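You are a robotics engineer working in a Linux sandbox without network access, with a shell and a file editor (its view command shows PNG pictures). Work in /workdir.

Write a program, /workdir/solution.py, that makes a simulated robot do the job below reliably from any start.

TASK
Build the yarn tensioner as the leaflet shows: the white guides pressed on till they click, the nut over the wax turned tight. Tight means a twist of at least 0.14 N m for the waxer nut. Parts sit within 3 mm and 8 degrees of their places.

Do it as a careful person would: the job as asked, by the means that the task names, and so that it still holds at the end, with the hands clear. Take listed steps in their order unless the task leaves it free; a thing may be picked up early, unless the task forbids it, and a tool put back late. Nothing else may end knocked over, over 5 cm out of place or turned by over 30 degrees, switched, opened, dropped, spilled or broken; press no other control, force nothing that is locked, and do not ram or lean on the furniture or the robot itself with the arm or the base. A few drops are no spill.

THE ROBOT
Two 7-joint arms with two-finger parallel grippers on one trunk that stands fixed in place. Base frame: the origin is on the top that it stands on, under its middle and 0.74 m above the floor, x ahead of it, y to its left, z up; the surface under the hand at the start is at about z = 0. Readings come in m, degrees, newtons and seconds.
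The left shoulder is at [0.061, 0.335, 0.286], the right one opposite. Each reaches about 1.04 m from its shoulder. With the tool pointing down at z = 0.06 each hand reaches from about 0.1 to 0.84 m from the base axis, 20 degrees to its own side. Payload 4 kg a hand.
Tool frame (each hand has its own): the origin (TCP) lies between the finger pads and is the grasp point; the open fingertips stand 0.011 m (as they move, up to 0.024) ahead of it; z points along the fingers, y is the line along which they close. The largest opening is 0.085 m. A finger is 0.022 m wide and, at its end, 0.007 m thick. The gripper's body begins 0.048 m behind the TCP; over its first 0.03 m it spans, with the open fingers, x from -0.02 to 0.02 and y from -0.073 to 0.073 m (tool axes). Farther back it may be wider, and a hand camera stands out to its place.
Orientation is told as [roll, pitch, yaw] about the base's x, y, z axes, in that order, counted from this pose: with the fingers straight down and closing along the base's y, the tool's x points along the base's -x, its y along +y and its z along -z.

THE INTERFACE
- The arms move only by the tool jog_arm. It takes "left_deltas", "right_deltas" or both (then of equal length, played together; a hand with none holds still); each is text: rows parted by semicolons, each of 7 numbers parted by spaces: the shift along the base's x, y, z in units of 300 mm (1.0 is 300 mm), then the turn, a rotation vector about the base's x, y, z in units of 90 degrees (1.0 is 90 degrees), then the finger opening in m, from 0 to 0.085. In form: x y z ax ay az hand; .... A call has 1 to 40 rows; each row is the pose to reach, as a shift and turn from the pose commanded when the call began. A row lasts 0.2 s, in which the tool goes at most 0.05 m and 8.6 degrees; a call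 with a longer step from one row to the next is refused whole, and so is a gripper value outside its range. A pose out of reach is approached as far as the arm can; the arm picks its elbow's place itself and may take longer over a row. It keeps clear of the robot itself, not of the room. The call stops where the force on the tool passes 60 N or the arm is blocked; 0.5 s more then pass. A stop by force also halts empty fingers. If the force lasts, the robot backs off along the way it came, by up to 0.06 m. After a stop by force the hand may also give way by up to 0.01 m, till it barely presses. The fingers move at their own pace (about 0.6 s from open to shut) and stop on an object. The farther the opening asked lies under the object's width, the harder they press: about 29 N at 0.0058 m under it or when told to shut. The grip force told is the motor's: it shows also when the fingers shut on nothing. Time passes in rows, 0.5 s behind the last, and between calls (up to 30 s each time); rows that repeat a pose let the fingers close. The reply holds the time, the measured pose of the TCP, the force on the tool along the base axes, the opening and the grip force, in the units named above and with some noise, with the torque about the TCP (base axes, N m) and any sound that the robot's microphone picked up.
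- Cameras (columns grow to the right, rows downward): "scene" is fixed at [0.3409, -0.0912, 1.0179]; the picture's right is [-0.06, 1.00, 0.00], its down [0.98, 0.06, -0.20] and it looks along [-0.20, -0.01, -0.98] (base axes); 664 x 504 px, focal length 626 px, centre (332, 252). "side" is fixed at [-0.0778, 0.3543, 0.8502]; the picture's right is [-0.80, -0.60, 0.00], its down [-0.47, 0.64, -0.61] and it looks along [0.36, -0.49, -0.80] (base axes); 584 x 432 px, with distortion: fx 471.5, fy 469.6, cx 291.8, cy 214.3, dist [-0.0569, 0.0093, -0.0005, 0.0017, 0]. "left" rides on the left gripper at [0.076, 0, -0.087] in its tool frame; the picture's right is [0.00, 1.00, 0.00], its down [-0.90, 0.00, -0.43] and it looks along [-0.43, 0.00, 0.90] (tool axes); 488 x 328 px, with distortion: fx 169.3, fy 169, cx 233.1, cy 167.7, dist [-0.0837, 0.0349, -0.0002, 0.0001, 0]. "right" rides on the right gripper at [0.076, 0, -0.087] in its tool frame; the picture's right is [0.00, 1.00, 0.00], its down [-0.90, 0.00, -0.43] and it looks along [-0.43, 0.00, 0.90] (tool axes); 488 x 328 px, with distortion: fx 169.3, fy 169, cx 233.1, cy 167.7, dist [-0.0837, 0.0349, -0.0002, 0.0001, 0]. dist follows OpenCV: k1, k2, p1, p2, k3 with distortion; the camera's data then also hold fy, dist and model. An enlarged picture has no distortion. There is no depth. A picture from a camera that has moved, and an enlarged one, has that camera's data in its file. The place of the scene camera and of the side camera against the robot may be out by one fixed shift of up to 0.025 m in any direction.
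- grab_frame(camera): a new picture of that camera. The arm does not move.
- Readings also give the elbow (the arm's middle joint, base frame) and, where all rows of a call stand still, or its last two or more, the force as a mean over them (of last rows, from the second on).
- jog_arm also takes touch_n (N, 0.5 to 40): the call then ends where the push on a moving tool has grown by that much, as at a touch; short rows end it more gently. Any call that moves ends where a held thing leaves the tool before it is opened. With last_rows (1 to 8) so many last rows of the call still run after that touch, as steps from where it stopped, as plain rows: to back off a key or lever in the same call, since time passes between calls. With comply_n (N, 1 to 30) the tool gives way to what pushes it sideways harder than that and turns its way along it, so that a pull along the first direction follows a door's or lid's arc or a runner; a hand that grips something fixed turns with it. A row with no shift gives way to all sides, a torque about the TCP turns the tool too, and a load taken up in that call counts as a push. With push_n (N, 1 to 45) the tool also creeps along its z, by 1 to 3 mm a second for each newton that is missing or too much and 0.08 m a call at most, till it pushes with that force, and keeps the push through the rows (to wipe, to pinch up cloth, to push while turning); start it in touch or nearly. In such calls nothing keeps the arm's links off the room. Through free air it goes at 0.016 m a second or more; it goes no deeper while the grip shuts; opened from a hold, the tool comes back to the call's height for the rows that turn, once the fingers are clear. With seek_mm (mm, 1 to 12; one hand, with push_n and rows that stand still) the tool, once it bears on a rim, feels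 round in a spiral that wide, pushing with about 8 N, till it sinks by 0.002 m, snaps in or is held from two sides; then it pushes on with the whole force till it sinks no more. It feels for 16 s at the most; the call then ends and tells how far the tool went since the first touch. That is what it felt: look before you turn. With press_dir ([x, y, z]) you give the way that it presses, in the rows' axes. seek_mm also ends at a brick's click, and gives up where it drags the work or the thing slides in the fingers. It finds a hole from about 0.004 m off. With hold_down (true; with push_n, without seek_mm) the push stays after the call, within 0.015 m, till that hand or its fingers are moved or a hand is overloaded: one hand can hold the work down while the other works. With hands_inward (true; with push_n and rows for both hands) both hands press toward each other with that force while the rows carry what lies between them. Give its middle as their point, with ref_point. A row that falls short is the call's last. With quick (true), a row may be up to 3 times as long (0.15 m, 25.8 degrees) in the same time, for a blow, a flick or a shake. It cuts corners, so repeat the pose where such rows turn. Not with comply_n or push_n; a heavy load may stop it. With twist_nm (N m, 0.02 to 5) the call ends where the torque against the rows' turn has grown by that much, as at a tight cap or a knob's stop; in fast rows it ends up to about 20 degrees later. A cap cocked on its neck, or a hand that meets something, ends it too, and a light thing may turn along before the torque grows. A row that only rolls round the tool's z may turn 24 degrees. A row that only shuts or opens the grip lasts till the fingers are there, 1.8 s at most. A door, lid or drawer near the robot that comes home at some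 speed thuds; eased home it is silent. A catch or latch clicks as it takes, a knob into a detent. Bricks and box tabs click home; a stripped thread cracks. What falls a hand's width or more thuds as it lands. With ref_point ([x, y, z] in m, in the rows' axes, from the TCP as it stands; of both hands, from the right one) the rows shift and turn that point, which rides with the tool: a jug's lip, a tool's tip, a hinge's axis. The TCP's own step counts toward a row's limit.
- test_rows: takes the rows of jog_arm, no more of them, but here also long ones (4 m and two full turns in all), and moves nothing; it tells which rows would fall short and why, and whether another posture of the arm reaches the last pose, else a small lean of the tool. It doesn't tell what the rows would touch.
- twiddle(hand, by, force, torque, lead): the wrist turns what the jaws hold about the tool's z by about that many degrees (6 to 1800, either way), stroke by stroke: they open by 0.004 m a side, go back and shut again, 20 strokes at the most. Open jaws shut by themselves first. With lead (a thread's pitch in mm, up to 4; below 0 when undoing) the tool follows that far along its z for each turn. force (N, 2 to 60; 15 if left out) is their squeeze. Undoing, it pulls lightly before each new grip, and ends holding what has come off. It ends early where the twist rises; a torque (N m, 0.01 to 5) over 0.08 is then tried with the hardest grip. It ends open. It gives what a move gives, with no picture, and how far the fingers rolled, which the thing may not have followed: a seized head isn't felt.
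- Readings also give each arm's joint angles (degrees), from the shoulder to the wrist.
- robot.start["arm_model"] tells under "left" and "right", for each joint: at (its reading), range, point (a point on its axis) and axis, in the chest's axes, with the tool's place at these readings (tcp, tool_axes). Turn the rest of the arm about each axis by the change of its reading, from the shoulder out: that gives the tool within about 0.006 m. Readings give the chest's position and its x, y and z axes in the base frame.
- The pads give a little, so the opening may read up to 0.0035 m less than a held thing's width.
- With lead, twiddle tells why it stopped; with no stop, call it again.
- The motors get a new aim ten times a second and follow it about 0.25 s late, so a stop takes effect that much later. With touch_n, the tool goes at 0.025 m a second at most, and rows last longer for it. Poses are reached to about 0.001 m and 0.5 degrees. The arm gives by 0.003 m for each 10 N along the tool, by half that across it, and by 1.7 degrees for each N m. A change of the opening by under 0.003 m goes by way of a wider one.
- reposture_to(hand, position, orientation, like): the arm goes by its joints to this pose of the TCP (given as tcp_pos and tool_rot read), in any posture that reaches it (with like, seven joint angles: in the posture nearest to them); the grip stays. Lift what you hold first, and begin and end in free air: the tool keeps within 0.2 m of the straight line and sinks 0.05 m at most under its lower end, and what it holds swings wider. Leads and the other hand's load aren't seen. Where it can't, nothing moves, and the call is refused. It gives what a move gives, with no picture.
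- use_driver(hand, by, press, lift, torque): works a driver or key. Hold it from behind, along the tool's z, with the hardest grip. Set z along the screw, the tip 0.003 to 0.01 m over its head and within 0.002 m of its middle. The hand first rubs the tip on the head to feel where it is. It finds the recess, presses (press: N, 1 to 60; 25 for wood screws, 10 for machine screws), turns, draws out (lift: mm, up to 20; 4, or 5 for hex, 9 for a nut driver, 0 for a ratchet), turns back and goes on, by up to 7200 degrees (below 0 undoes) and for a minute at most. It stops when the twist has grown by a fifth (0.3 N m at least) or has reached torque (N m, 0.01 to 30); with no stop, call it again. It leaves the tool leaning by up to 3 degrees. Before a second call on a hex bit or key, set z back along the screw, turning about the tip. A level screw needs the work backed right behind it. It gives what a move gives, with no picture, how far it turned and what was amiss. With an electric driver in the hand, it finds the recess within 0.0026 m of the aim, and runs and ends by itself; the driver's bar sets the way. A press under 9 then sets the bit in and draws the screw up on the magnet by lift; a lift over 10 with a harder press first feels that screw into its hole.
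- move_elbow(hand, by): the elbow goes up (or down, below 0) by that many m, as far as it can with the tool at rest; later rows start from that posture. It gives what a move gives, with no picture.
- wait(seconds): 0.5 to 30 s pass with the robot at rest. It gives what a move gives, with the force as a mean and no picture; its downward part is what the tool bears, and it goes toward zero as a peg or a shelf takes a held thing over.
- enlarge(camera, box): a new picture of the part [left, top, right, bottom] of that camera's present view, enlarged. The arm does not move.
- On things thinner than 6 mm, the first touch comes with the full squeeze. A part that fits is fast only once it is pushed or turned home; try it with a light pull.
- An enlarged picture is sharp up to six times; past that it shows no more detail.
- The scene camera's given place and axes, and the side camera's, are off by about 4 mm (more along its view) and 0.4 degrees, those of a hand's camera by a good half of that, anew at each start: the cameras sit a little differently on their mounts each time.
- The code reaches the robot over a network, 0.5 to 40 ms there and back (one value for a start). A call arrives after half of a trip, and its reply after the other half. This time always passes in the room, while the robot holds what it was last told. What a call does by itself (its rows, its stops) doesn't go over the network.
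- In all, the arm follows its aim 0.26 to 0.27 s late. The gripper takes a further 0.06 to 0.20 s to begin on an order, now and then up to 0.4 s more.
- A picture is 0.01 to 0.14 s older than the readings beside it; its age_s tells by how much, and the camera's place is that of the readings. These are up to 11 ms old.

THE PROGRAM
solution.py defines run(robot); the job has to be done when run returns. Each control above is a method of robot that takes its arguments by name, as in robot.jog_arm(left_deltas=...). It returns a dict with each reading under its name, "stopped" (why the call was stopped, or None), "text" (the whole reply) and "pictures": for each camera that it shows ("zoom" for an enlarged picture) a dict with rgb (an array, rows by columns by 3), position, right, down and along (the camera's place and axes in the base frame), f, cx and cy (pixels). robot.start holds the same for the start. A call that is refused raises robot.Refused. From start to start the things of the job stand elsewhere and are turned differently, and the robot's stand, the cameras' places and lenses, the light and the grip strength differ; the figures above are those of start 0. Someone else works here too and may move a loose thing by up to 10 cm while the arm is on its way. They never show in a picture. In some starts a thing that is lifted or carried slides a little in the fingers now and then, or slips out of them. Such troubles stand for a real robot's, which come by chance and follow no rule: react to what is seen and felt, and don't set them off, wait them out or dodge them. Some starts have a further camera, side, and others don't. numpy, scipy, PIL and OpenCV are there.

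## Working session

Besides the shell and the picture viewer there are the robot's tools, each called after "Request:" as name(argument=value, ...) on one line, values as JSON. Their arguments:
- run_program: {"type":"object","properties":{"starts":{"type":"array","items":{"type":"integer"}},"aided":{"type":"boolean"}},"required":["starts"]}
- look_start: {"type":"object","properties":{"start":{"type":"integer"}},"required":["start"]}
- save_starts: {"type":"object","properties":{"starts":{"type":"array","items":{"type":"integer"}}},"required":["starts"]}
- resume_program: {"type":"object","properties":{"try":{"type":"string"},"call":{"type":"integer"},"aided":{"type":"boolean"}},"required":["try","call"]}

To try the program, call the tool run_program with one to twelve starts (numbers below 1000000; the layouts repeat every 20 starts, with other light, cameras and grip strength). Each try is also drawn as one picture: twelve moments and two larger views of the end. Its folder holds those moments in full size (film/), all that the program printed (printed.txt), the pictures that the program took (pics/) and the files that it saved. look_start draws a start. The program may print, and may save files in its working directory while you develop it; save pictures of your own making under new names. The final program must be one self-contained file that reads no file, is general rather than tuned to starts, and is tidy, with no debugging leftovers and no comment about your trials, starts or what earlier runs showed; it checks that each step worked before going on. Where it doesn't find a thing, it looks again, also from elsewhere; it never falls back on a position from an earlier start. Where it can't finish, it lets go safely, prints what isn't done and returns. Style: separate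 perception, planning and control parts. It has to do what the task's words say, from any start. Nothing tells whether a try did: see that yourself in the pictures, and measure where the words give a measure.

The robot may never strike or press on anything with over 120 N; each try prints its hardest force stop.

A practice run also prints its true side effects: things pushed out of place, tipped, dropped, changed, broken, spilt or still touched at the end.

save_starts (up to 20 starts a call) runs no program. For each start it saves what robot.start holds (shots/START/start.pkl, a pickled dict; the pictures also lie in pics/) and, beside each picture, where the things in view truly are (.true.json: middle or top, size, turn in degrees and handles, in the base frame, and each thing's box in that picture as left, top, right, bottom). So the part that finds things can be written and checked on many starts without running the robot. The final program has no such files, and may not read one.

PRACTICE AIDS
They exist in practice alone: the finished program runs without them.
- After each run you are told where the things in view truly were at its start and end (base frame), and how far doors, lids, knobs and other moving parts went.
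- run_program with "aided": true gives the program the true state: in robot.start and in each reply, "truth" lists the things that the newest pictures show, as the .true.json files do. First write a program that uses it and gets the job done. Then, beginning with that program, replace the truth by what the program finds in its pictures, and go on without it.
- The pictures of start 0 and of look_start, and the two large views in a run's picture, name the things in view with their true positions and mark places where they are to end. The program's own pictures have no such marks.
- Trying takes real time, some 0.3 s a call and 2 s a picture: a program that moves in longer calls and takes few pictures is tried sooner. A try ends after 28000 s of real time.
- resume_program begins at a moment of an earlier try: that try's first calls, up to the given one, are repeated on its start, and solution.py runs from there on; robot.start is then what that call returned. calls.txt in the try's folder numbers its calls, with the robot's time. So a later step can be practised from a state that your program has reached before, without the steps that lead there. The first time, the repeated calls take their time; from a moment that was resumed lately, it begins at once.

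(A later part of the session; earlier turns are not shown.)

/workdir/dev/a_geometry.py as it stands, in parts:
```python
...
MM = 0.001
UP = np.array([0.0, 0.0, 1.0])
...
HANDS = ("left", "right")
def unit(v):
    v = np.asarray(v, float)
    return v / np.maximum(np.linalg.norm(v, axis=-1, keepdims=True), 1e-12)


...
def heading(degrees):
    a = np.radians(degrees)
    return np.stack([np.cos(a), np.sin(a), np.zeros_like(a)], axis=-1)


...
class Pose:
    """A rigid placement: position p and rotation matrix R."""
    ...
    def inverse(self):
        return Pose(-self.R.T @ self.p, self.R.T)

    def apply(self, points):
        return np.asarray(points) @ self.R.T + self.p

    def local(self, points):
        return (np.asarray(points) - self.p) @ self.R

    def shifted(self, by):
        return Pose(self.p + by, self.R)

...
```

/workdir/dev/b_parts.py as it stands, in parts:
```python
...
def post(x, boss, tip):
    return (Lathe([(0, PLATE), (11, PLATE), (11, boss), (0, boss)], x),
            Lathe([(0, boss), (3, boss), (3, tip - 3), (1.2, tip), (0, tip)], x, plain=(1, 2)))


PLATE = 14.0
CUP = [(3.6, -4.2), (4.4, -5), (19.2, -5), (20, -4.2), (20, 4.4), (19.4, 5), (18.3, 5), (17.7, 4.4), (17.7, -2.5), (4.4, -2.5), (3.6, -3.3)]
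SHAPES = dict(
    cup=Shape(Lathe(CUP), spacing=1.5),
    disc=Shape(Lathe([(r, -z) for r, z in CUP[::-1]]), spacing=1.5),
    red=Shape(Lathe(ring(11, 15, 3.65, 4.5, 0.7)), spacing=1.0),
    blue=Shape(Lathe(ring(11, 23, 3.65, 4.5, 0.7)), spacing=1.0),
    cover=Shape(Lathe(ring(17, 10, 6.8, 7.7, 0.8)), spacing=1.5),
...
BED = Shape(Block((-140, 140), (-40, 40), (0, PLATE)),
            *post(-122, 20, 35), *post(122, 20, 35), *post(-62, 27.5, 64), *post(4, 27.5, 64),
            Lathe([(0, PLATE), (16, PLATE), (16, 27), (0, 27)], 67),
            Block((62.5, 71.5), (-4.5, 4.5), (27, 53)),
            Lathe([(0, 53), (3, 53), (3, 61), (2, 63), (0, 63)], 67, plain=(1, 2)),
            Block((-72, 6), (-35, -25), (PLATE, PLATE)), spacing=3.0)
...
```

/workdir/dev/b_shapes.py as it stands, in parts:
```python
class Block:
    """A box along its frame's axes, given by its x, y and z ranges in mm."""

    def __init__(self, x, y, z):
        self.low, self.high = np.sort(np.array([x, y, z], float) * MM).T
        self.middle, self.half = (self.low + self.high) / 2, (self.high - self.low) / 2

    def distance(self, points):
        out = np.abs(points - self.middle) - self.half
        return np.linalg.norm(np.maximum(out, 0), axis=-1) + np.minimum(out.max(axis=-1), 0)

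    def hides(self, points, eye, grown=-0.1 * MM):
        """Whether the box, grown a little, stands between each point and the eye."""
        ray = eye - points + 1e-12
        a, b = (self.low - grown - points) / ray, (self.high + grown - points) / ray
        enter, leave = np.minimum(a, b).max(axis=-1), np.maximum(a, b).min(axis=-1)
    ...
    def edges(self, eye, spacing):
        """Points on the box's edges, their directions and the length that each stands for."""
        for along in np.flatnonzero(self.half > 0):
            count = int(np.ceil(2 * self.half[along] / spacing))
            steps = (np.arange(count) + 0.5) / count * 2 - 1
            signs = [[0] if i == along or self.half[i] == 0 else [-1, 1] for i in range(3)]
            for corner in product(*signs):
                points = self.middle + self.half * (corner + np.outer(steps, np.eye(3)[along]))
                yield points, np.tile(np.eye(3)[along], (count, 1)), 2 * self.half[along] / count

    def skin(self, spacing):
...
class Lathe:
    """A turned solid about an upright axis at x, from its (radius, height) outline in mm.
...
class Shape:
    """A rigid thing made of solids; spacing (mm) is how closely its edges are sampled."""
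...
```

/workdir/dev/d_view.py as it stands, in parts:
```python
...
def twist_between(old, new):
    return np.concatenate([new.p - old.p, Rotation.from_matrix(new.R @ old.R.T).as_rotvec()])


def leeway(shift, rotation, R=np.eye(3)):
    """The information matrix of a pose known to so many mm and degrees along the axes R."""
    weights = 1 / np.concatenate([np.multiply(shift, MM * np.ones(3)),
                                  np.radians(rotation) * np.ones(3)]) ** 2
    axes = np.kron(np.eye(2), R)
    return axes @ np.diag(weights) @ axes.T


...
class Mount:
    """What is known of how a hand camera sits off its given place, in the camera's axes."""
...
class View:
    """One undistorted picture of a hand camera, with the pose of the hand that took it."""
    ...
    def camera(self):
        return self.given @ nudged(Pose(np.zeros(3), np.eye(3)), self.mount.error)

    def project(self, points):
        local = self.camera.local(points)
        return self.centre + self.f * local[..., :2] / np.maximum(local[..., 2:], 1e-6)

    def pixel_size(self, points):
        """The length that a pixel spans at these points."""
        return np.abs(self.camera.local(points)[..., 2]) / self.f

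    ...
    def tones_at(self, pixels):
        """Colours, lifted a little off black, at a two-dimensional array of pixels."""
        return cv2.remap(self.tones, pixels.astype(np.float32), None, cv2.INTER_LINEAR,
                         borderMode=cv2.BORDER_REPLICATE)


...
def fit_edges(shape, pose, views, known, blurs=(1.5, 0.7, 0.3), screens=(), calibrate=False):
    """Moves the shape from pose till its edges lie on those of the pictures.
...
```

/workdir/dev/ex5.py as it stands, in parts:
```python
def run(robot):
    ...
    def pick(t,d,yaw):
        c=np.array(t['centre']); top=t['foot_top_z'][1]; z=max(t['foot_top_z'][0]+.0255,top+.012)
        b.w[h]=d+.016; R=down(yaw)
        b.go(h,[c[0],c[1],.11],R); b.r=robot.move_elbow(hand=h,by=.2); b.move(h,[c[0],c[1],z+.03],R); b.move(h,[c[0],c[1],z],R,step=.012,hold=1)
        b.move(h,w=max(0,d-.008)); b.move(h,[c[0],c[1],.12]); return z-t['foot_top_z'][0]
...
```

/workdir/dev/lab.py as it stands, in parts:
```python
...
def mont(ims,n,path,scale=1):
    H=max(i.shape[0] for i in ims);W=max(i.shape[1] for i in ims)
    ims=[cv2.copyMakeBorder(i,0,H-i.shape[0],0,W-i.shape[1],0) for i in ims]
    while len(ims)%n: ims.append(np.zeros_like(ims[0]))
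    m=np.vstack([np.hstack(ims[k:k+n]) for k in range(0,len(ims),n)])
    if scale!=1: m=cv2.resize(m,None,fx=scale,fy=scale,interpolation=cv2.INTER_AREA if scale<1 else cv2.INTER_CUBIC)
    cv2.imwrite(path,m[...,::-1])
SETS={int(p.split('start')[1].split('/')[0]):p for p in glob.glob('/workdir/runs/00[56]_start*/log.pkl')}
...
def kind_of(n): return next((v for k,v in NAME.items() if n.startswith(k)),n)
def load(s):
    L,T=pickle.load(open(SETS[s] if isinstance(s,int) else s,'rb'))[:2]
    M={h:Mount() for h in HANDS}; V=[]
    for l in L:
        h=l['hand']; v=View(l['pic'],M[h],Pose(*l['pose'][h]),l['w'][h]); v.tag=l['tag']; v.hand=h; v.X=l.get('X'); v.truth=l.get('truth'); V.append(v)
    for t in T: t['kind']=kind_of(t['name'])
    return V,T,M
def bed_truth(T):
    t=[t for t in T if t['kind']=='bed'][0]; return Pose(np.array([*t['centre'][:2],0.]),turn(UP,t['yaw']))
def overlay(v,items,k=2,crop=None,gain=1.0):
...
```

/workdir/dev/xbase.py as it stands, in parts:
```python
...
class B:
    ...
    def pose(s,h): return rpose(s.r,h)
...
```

View /workdir/tmp/a.png

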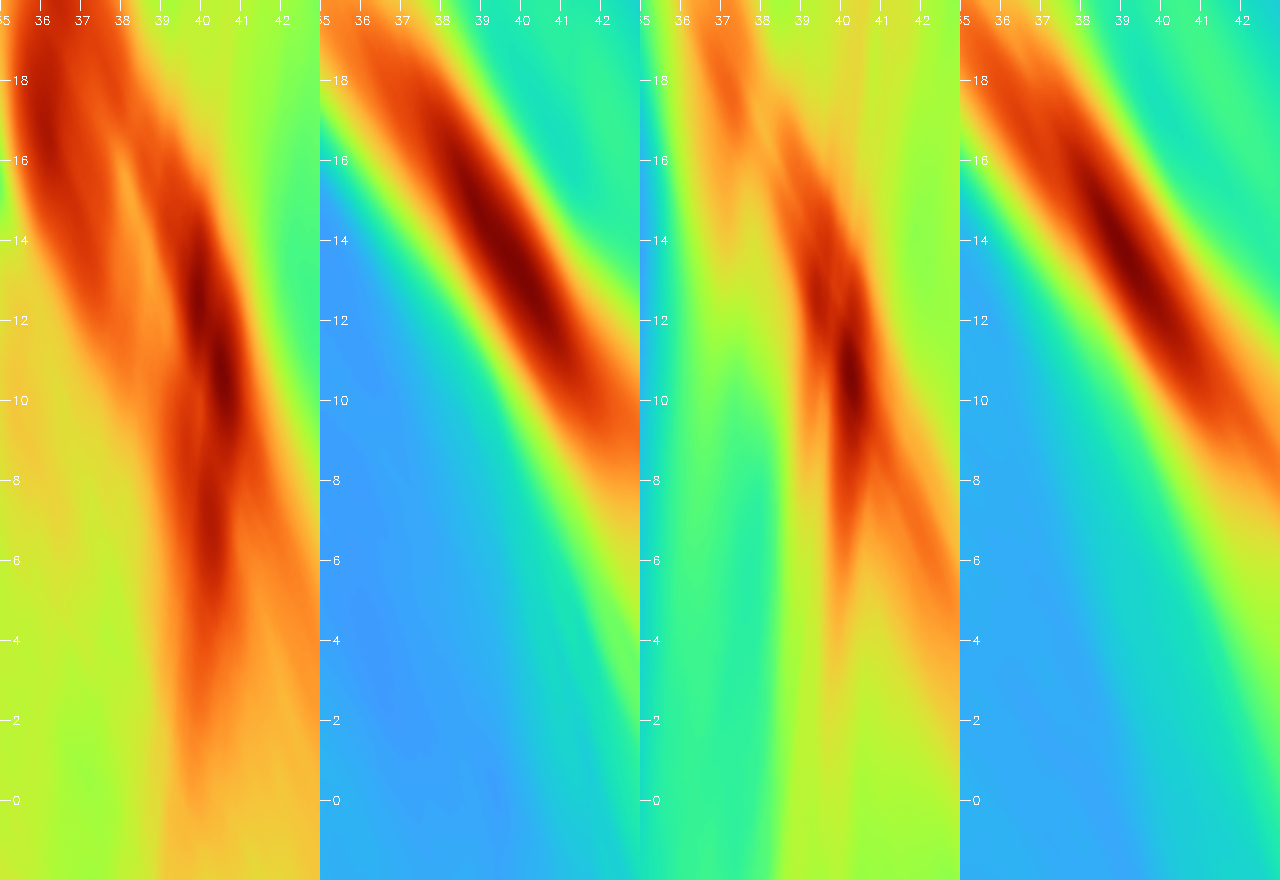

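```bash
cd /workdir; python - <<'E'
s=open('dev/b_shapes.py').read()
s=s.replace('''    """A box along its frame's axes, given by its x, y and z ranges in mm."""

    def __init__(self, x, y, z):
''','''    """A box along its frame's axes, given by its x, y and z ranges in mm.

    crispness tells how much its edges count in a fit."""

    def __init__(self, x, y, z, crispness=1.0):
        self.crispness = crispness
''')
s=s.replace('''                yield points, np.tile(np.eye(3)[along], (count, 1)), 2 * self.half[along] / count
''','''                yield (points, np.tile(np.eye(3)[along], (count, 1)),
                       self.crispness * 2 * self.half[along] / count)
''')
open('dev/b_shapes.py','w').write(s)
s=open('dev/b_parts.py').read()
s=s.replace('PLATE = 14.0','PLATE = 16.0')
a=s.index('BED = '); b=s.index('BOARD =')
s=s[:a]+'''BED = Shape(Block((-140, 140), (-40, 40), (3, 12.5), 0.3),
            *post(-121, 20, 35), *post(122, 20, 35), *post(-62, 27, 64), *post(3, 27, 64),
            Lathe([(0, PLATE), (16, PLATE), (16, 26.8), (0, 26.8)], 67),
            Block((62.5, 71.5), (-4.5, 4.5), (26.8, 53)),
            Lathe([(0, 53), (3, 53), (3, 61), (2, 63), (0, 63)], 67, plain=(1, 2)),
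            Block((-70.1, 10.1), (-35.7, -26.3), (16.3, 16.3), 2.0), spacing=3.0)
'''+s[b:]
open('dev/b_parts.py','w').write(s)
E
cat > tmp/t6.py <<'E'
exec(open('/workdir/dev/lab.py').read())
CAL=pickle.load(open('tmp/cal.pkl','rb')); out={}; D=[]
for s in sorted(SETS):
    V,T,M=load(s)
    for h in HANDS:
        if (s,h) not in CAL: continue
        vs=[v for v in V if v.hand==h and v.tag in('bed','bedz')]
        f=fit_edges(BED,bed_truth(T),vs,leeway((10,10,1.5),(.2,.2,3)),blurs=(2.5,1.2,.6,.3),calibrate=True)
        row=[]
        for i in (1,3,5,7,9):
            sh=Shape(*BED.solids[i:i+2],spacing=1.); g=fit_edges(sh,f.pose,vs,leeway((2,2,.01),.01),blurs=(.7,.3)); row.append(f.pose.local(g.pose.p)[:2]*1e3)
        d=twist_between(CAL[s,h][0],f.pose); D.append(np.concatenate([*row,f.pose.R.T@d[:3]*1e3,(M[h].error-CAL[s,h][1])*1e3]))
        print(s,h[0],round(f.score,2),D[-1][:13]); out[s,h]=(f.pose,M[h].error)
print(np.mean(D,0),np.std(D,0),sep='\n'); pickle.dump(out,open('tmp/cal2.pkl','wb'))
V,T,M=load('/workdir/runs/004_start4/log.pkl') if 0 else (None,)*3
E
time python tmp/t6.py
cat > tmp/t7.py <<'E'
exec(open('/workdir/dev/lab.py').read())
L,T=pickle.load(open('runs/004_start4/log.pkl','rb'))
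print(L[46].keys(),L[46].get('hand'),L[46]['pic']['position'],L[46]['pose'])
E
python tmp/t7.py
```

```text
0 l 0.69 [-0.04 -0.13  0.18 -0.   -0.13  0.01 -0.1   0.01  0.18  0.07 -0.05 -0.39  0.29]
1 l 0.7 [-0.08  0.15  0.18  0.   -0.09 -0.02  0.01  0.06  0.09  0.   -0.11 -0.19  0.22]
1 r 0.72 [-0.12  0.21  0.15 -0.1  -0.14  0.05  0.03 -0.    0.11 -0.02 -0.13 -0.03  0.94]
2 l 0.64 [-0.12 -0.12  0.11 -0.11 -0.06  0.    0.03 -0.02  0.08 -0.02 -0.29 -0.15 -0.16]
2 r 0.69 [-0.04 -0.02  0.1  -0.11 -0.05  0.04 -0.05  0.03  0.15  0.01  0.07 -0.11  1.75]
3 l 0.66 [-0.04  0.07  0.24 -0.03 -0.09 -0.01  0.02  0.03  0.06  0.02 -0.15 -0.26 -1.62]
3 r 0.64 [ 0.07  0.22 -0.05 -0.18 -0.11  0.05  0.04  0.05  0.09 -0.05 -0.27 -0.15 -1.5 ]
4 l 0.63 [ 0.06 -0.34  0.37 -0.17 -0.11 -0.01  0.01 -0.02  0.11  0.01 -0.18 -0.27 -1.59]
4 r 0.66 [ 0.   -0.03  0.1  -0.07 -0.11  0.02  0.03  0.01  0.09 -0.01 -0.23 -0.22 -0.25]
5 l 0.69 [-0.07  0.06  0.08  0.18 -0.12  0.08 -0.03  0.03  0.09  0.01 -0.14 -0.24 -0.23]
5 r 0.7 [-0.17  0.01  0.06  0.13 -0.16 -0.04  0.03  0.07  0.12  0.05 -0.06 -0.2   0.14]
6 l 0.66 [-0.06  0.13 -0.05  0.11 -0.01  0.02  0.07 -0.04  0.02  0.02 -0.09 -0.67  0.97]
6 r 0.67 [-0.03 -0.01  0.08 -0.02 -0.09 -0.05  0.03  0.08  0.05 -0.01 -0.19  0.28  0.73]
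7 l 0.69 [-0.08 -0.02  0.12  0.11 -0.11 -0.01 -0.    0.    0.13 -0.04 -0.07 -0.3   1.16]
7 r 0.7 [-0.01 -0.14  0.14 -0.11 -0.07 -0.06  0.01  0.02  0.07  0.05 -0.08 -0.02 -0.16]
8 l 0.65 [-0.06  0.06  0.04 -0.02 -0.02  0.08 -0.02  0.05  0.04  0.06 -0.   -0.12  0.51]
8 r 0.64 [ 0.07  0.16  0.01  0.22 -0.04 -0.   -0.    0.03  0.04  0.03 -0.18 -0.25  0.28]
9 l 0.71 [-0.01 -0.14  0.05 -0.14 -0.1  -0.03 -0.01 -0.08  0.1   0.07 -0.06 -0.14 -0.21]
9 r 0.68 [-0.05 -0.05  0.03 -0.15 -0.09  0.07  0.   -0.1   0.06 -0.02 -0.14 -0.11 -0.02]
10 l 0.67 [-0.06  0.05  0.23  0.03 -0.11  0.02  0.    0.02  0.07  0.03  0.01 -0.19 -0.2 ]
10 r 0.66 [-0.22 -0.02  0.1  -0.18 -0.06  0.    0.01  0.01  0.08 -0.01 -0.2  -0.2   0.73]
11 l 0.65 [-0.32  0.05  0.14 -0.13 -0.07  0.03 -0.01  0.01  0.04  0.01 -0.17 -0.15 -0.08]
11 r 0.68 [-0.08  0.11  0.14 -0.08 -0.11  0.07 -0.01 -0.02  0.1  -0.   -0.1  -0.17 -0.27]
12 l 0.73 [-0.05 -0.03  0.07  0.07 -0.1   0.05 -0.03  0.09  0.1  -0.03 -0.11 -0.17 -0.23]
12 r 0.7 [-0.11 -0.07  0.13  0.11 -0.11 -0.04 -0.01  0.    0.08  0.03 -0.07 -0.25 -0.38]
14 l 0.69 [-0.06 -0.09  0.03 -0.04 -0.15 -0.03 -0.02 -0.03  0.11  0.05 -0.09 -0.12 -0.2 ]
14 r 0.63 [-0.05 -0.24 -0.17 -0.07 -0.01 -0.1  -0.01 -0.07 -0.01 -0.   -0.15 -0.13  0.36]
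15 l 0.7 [-0.   -0.03  0.19  0.11 -0.06  0.01 -0.03 -0.07  0.1  -0.01  0.03 -0.27  0.07]
15 r 0.71 [-0.08  0.01  0.14 -0.04 -0.04  0.    0.01 -0.02  0.15  0.06 -0.11 -0.36  1.05]
[-0.06 -0.01  0.1  -0.02 -0.09  0.01  0.    0.    0.09  0.01 -0.11 -0.19  0.07 -0.05  0.12  0.01  0.58  0.38 -1.07]
[0.08 0.12 0.1  0.11 0.04 0.04 0.03 0.05 0.04 0.03 0.08 0.15 0.76 0.47 0.63 0.6  1.7  2.31 3.34]
dict_keys(['tag', 'pic', 'pose', 'X', 'hand', 'w', 'truth']) right [ 0.4 -0.2  0.2] {'left': (array([0.02, 0.66, 0.25]), array([[-0.17,  0.98,  0.  ],
       [ 0.98,  0.17, -0.  ],
       [-0.  ,  0.  , -1.  ]])), 'right': (array([ 0.32, -0.2 ,  0.11]), array([[ 1.  , -0.  ,  0.  ],
       [-0.  , -1.  ,  0.01],
       [ 0.  , -0.01, -1.  ]]))}
real	0m35.094s
user	0m34.739s
sys	0m0.528s
```

```bash
cd /workdir; cat > tmp/t7.py <<'E'
exec(open('/workdir/dev/lab.py').read())
L,T=pickle.load(open('runs/004_start4/log.pkl','rb'))
for t in T: t['kind']=kind_of(t['name'])
M=Mount(); V=[]
for l in L:
    if l['hand']!='right': continue
    v=View(l['pic'],M,Pose(*l['pose']['right']),l['w']['right']); v.tag=l['tag']; v.X=l['X']; v.truth=l['truth']; V.append(v)
vs=[v for v in V if v.tag.startswith('bed')]
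f=fit_edges(BED,bed_truth(T),vs,leeway((10,10,1.5),(.2,.2,3)),blurs=(2.5,1.2,.6,.3),calibrate=True); print(f.score,M.error*1e3,f.pose.p*1e3)
if __name__=='__main__' and len(sys.argv)>1: mont([overlay(v,[(Shape(*BED.solids,spacing=1.5),f.pose)],gain=1.5)[:560,200:800] for v in vs if v.tag=='bedlow'],3,'tmp/a.png')
E
python tmp/t7.py 1
```

```text
0.6134961310733865 [-0.08  0.54 -0.08  1.18  7.86  0.03] [315.45 -85.3   -1.81]
```

View /workdir/tmp/a.png

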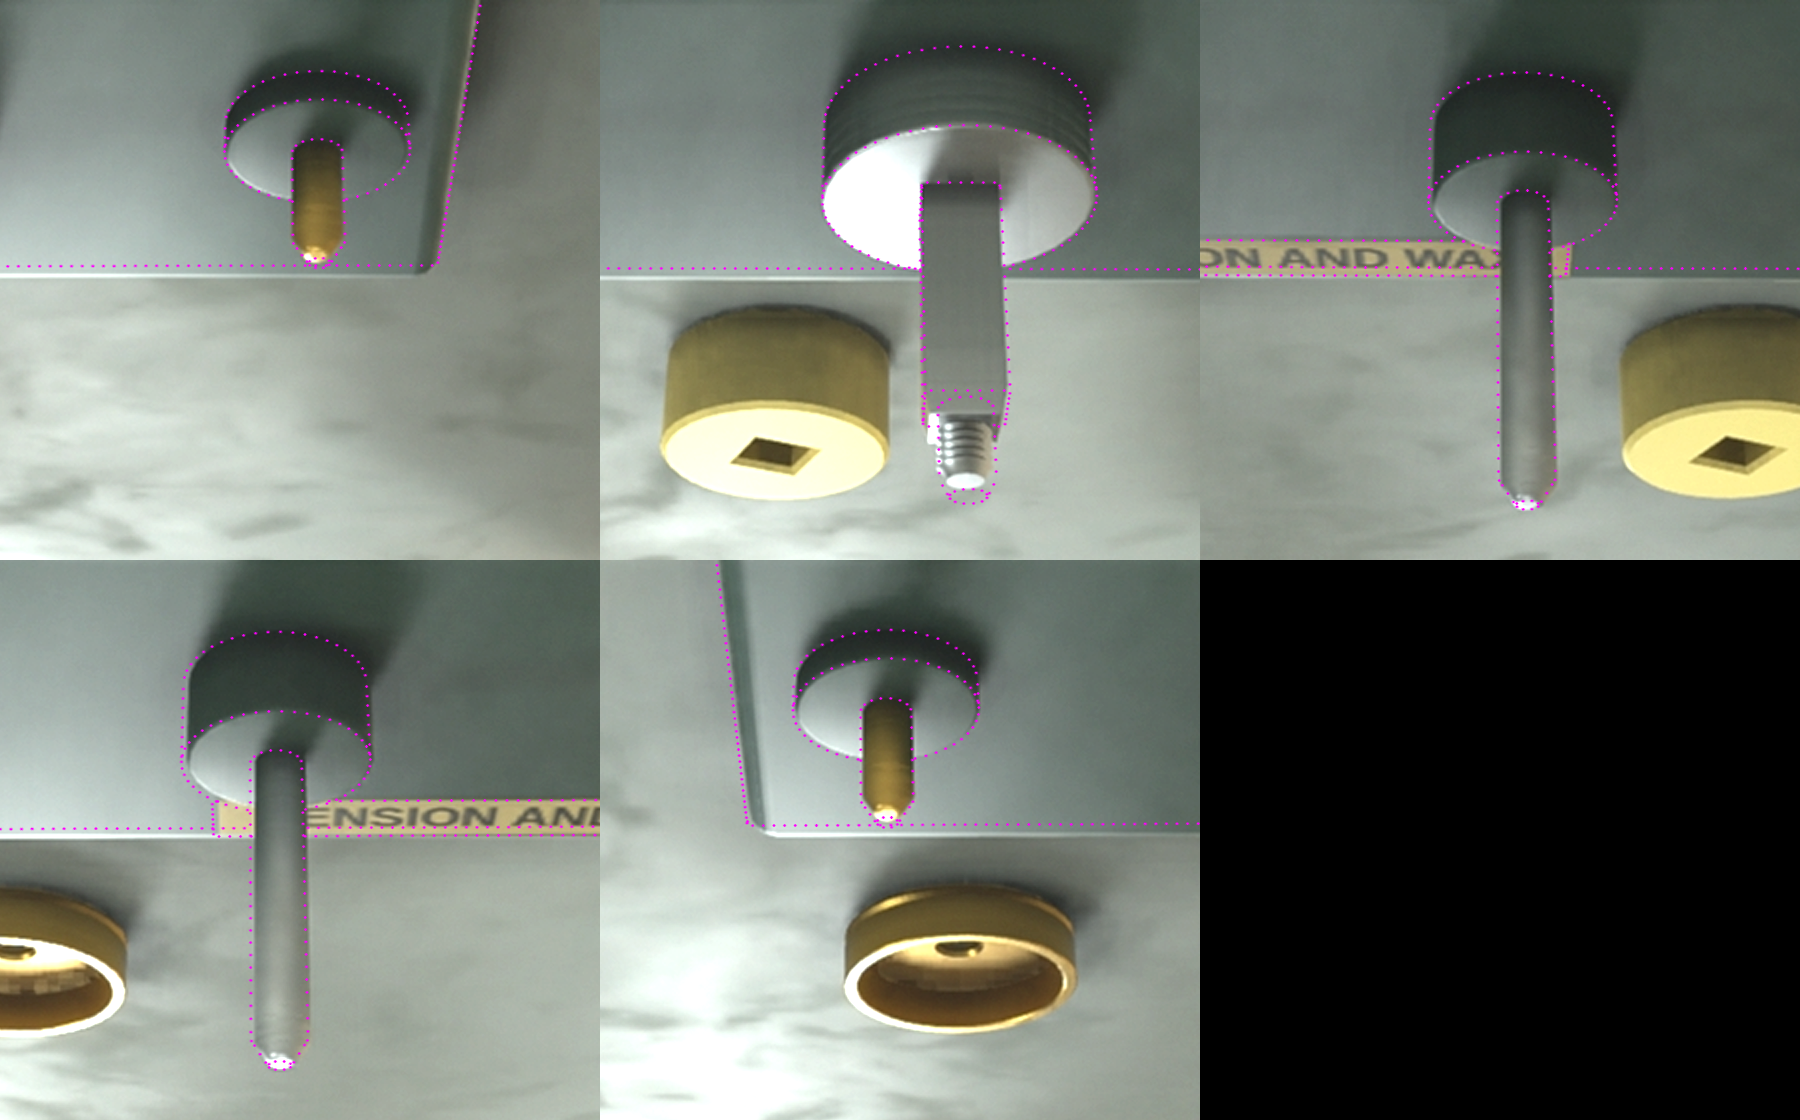

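```bash
cd /workdir; python - <<'E'
s=open('dev/b_parts.py').read()
s=s.replace("Block((-140, 140), (-40, 40), (3, 12.5), 0.3)","Block((-139.6, 139.6), (-39.8, 39.8), (2, 13.6), 0.3)")
s=s.replace("Lathe([(0, 53), (3, 53), (3, 61), (2, 63), (0, 63)], 67, plain=(1, 2))","Lathe([(0, 55), (2.8, 55), (2.8, 60), (2, 61.5), (0, 61.5)], 67, plain=(1, 2))")
open('dev/b_parts.py','w').write(s)
E
cat > tmp/t8.py <<'E'
exec(open('/workdir/dev/lab.py').read())
L,T=pickle.load(open('runs/004_start4/log.pkl','rb'))
H=dict(guide=36,nut=15,disc=10,cup=10,wax=18,cover=10,blue=23)
ims=[]
for k in sys.argv[1:]:
    ls=[l for l in L if l['tag'] in(k+' top',k+' side',k+' under')]
    for l in ls:
        v=View(l['pic'],Mount(),Pose(*l['pose']['right']),l['w']['right'])
        g=[q for q in L if q['tag']==k+' grip'][0]; tl=Pose(*g['pose']['right'])
        t=min([t for t in T if kind_of(t['name'])==k],key=lambda t:np.linalg.norm(t['centre']-tl.p))
        P=v.tool@tl.inverse()@Pose(np.array(t['centre']),np.eye(3))
        best=None
        for dx in np.arange(-9,10,3):
          for dy in np.arange(-9,10,3):
            f=fit_edges(SHAPES[k],P.shifted(v.camera.R@[dx*MM,dy*MM,0]),[v],leeway(5,1.5),blurs=(1.2,))
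            if best is None or f.score>best.score: best=f
        f=fit_edges(SHAPES[k],best.pose,[v],leeway(5,1.5),blurs=(.6,.25)); print(k,l['tag'],f.score,v.pixel_size(P.p)*1e3)
        r=0.024 if k not in('nut','blue') else .018
        kk=360/(2*r/v.pixel_size(P.p))
        ims.append(overlay(v,[(Shape(*SHAPES[k].solids,spacing=2),f.pose)],k=kk*1.3,crop=(f.pose.p,r),gain=1.1))
mont(ims,3,'tmp/a.png')
E
python tmp/t8.py guide nut cup
```

```text
guide guide top 0.37756845651938703 0.2317300931635879
guide guide side 0.35683890722467637 0.23196017115581236
guide guide under 0.7460026018500308 0.25380460000493343
nut nut top 0.36978388060615425 0.23202194866418954
nut nut side 0.0 0.2317194342543605
nut nut under 0.7213898349000996 0.2571794394986563
cup cup top 0.44775279766142134 0.23192859901905763
cup cup side 0.3885284388378521 0.232276683406116
cup cup under 0.7404839555365119 0.2572204767764644
```

View /workdir/tmp/a.png

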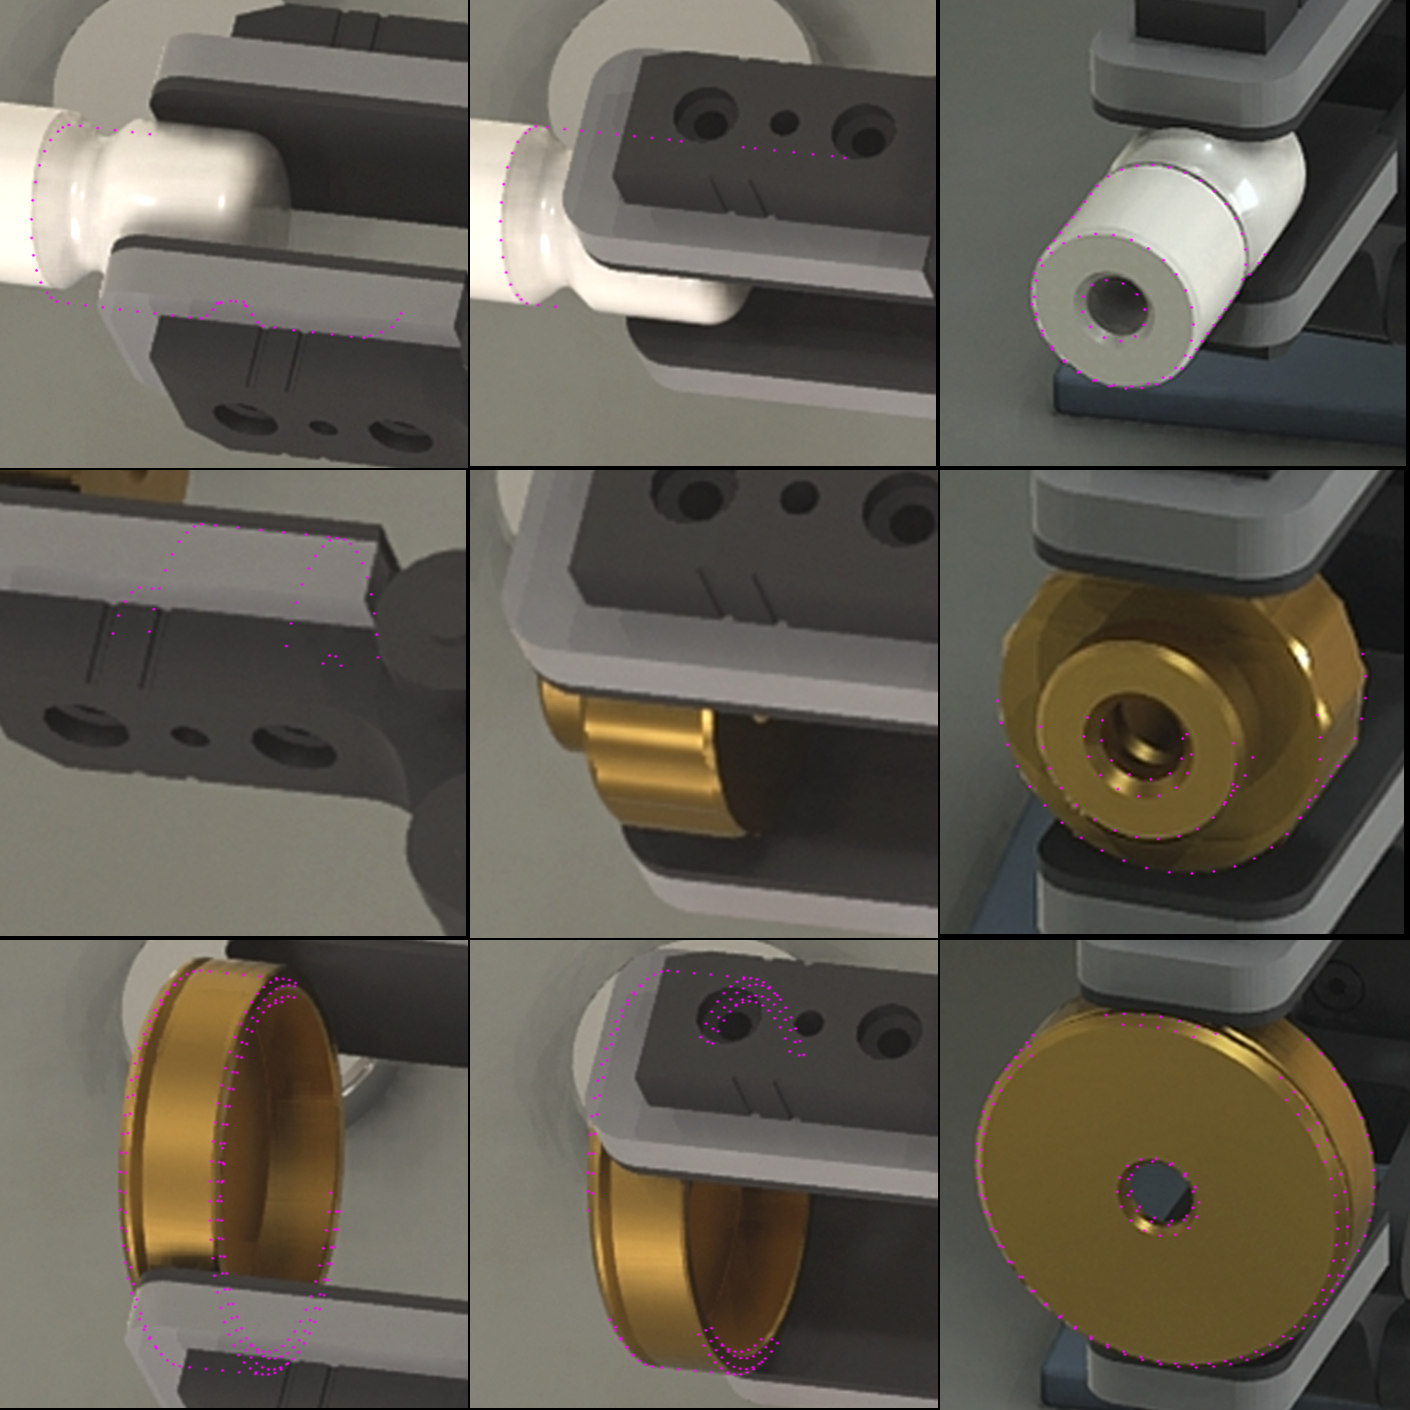

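```bash
cd /workdir; cat > tmp/t9.py <<'E'
exec(open('/workdir/dev/lab.py').read())
CAL=pickle.load(open('tmp/cal2.pkl','rb'))
def slope(v,P,D):
    u=v.project(P); t=unit(v.project(P+1e-4*D)-u); n=t[...,::-1]*[-1,1]
    sh=u.shape; u=u.reshape(sh[0],-1,2); n=n.reshape(u.shape)
    a,b=v.tones_at(u+.5*n),v.tones_at(u-.5*n); g=np.sqrt(np.mean((a-b)**2,-1))/((a+b).mean(-1)/2)
    return (g/(g+.06)).reshape(sh[:-1])
RS=np.arange(2,22,.1); ZS=np.arange(-20,20,.25); ang=np.arange(0,360,15.); r,z=np.meshgrid(RS,ZS)
G=(r[...,None,None]*heading(ang)+z[...,None,None]*UP)*MM
acc={};err={};pics={}
for s in sorted(SETS):
    V,T,M=load(s)
    for v in V:
        k=kind_of(v.tag)
        if (s,v.hand) not in CAL or k not in SHAPES: continue
        B,v.mount.error=CAL[s,v.hand]
        t=min([t for t in T if t['kind']==k],key=lambda t:np.linalg.norm(t['centre']-v.X))
        if t['tilt']: continue
        sh=SHAPES[k]; P=Pose(np.array([*t['centre'][:2],t['foot_top_z'][0]+sh.solids[0].top]),np.eye(3))
        f=fit_edges(sh,P,[v],leeway((3,3,1.5),.1),blurs=(2,1,.5,.25))
        err.setdefault(k,[]).append([*(f.pose.p-P.p)*1e3,f.score,(f.pose.p-P.p-B.p*UP)[2]*1e3])
        if f.score<.4: continue
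        pics.setdefault(k,[]).append(overlay(v,[(sh,f.pose)],k=2.5*v.pixel_size(P.p)/.00026,crop=(P.p,.024),gain=1.3))
        if len(err[k])<16:
            a=acc.setdefault(k,[0,0]); a[0]=a[0]+slope(v,f.pose.apply(G),heading(ang+90)).mean(-1); a[1]+=1
ims=[]
for k,(a,n) in acc.items():
    e=np.array(err[k]); print(k,len(e),np.median(e,0),e.std(0),np.sort(e[:,3])[:5])
    zz=18.9 if k=='guide' else 13.9; sel=np.abs(ZS)<zz; z0=ZS[sel].max()+.125
    im=cv2.applyColorMap(np.uint8(255*a/a.max())[sel],cv2.COLORMAP_TURBO)[::-1,:,::-1]; im=cv2.resize(im,None,fx=2.4,fy=6)
    for y in range(2,22): x=int((y-1.95)*24); cv2.line(im,(x,0),(x,10),(255,255,255)); cv2.putText(im,str(y),(x-6,24),0,.35,(255,255,255))
    for q in range(-18,19,2): y=int((z0-q)*24); cv2.line(im,(0,y),(10,y),(255,255,255)); cv2.putText(im,str(q),(12,y+4),0,.4,(255,255,255))
    o=SHAPES[k].solids[0].outline*1e3; cv2.polylines(im,[np.int32(np.c_[(o[:,0]-1.95)*24,(z0-o[:,1])*24])],True,(255,255,255)); cv2.putText(im,k,(300,60),0,1,(255,255,255))
    ims.append(im[:670] if k!='guide' else im[:670])
mont(ims,4,'tmp/a.png'); mont([i for k in pics for i in pics[k][1:3]],4,'tmp/b.png')
E
time python tmp/t9.py
```

```text
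red 12 [-0.35  0.09  0.72  0.7   0.67] [1.   1.18 0.6  0.04 0.42] [0.63 0.63 0.65 0.67 0.67]
disc 18 [-0.6  -0.17 -1.24  0.62 -1.44] [1.17 1.17 0.83 0.05 0.43] [0.5  0.54 0.57 0.59 0.59]
blue 10 [ 0.39 -0.42  0.88  0.69  0.9 ] [1.06 0.56 0.58 0.04 0.36] [0.61 0.64 0.65 0.68 0.69]
cup 24 [0.11 0.   0.41 0.63 0.14] [0.95 1.11 0.72 0.04 0.38] [0.57 0.57 0.58 0.59 0.6 ]
wax 5 [ 0.32  0.06  0.11  0.75 -0.09] [0.64 0.38 0.41 0.02 0.17] [0.74 0.74 0.75 0.77 0.79]
nut 9 [-1.51  0.19 -4.31  0.74 -4.18] [0.61 0.59 0.66 0.02 0.33] [0.71 0.72 0.72 0.73 0.74]
cover 8 [ 0.26 -0.01  0.82  0.66  0.82] [0.35 0.38 0.46 0.03 0.27] [0.6  0.61 0.63 0.66 0.67]
guide 32 [-0.01  0.01  1.4   0.73  1.46] [0.42 0.51 0.69 0.06 0.64] [0.57 0.58 0.6  0.61 0.63]
real	0m28.900s
user	0m29.488s
sys	0m1.173s
```

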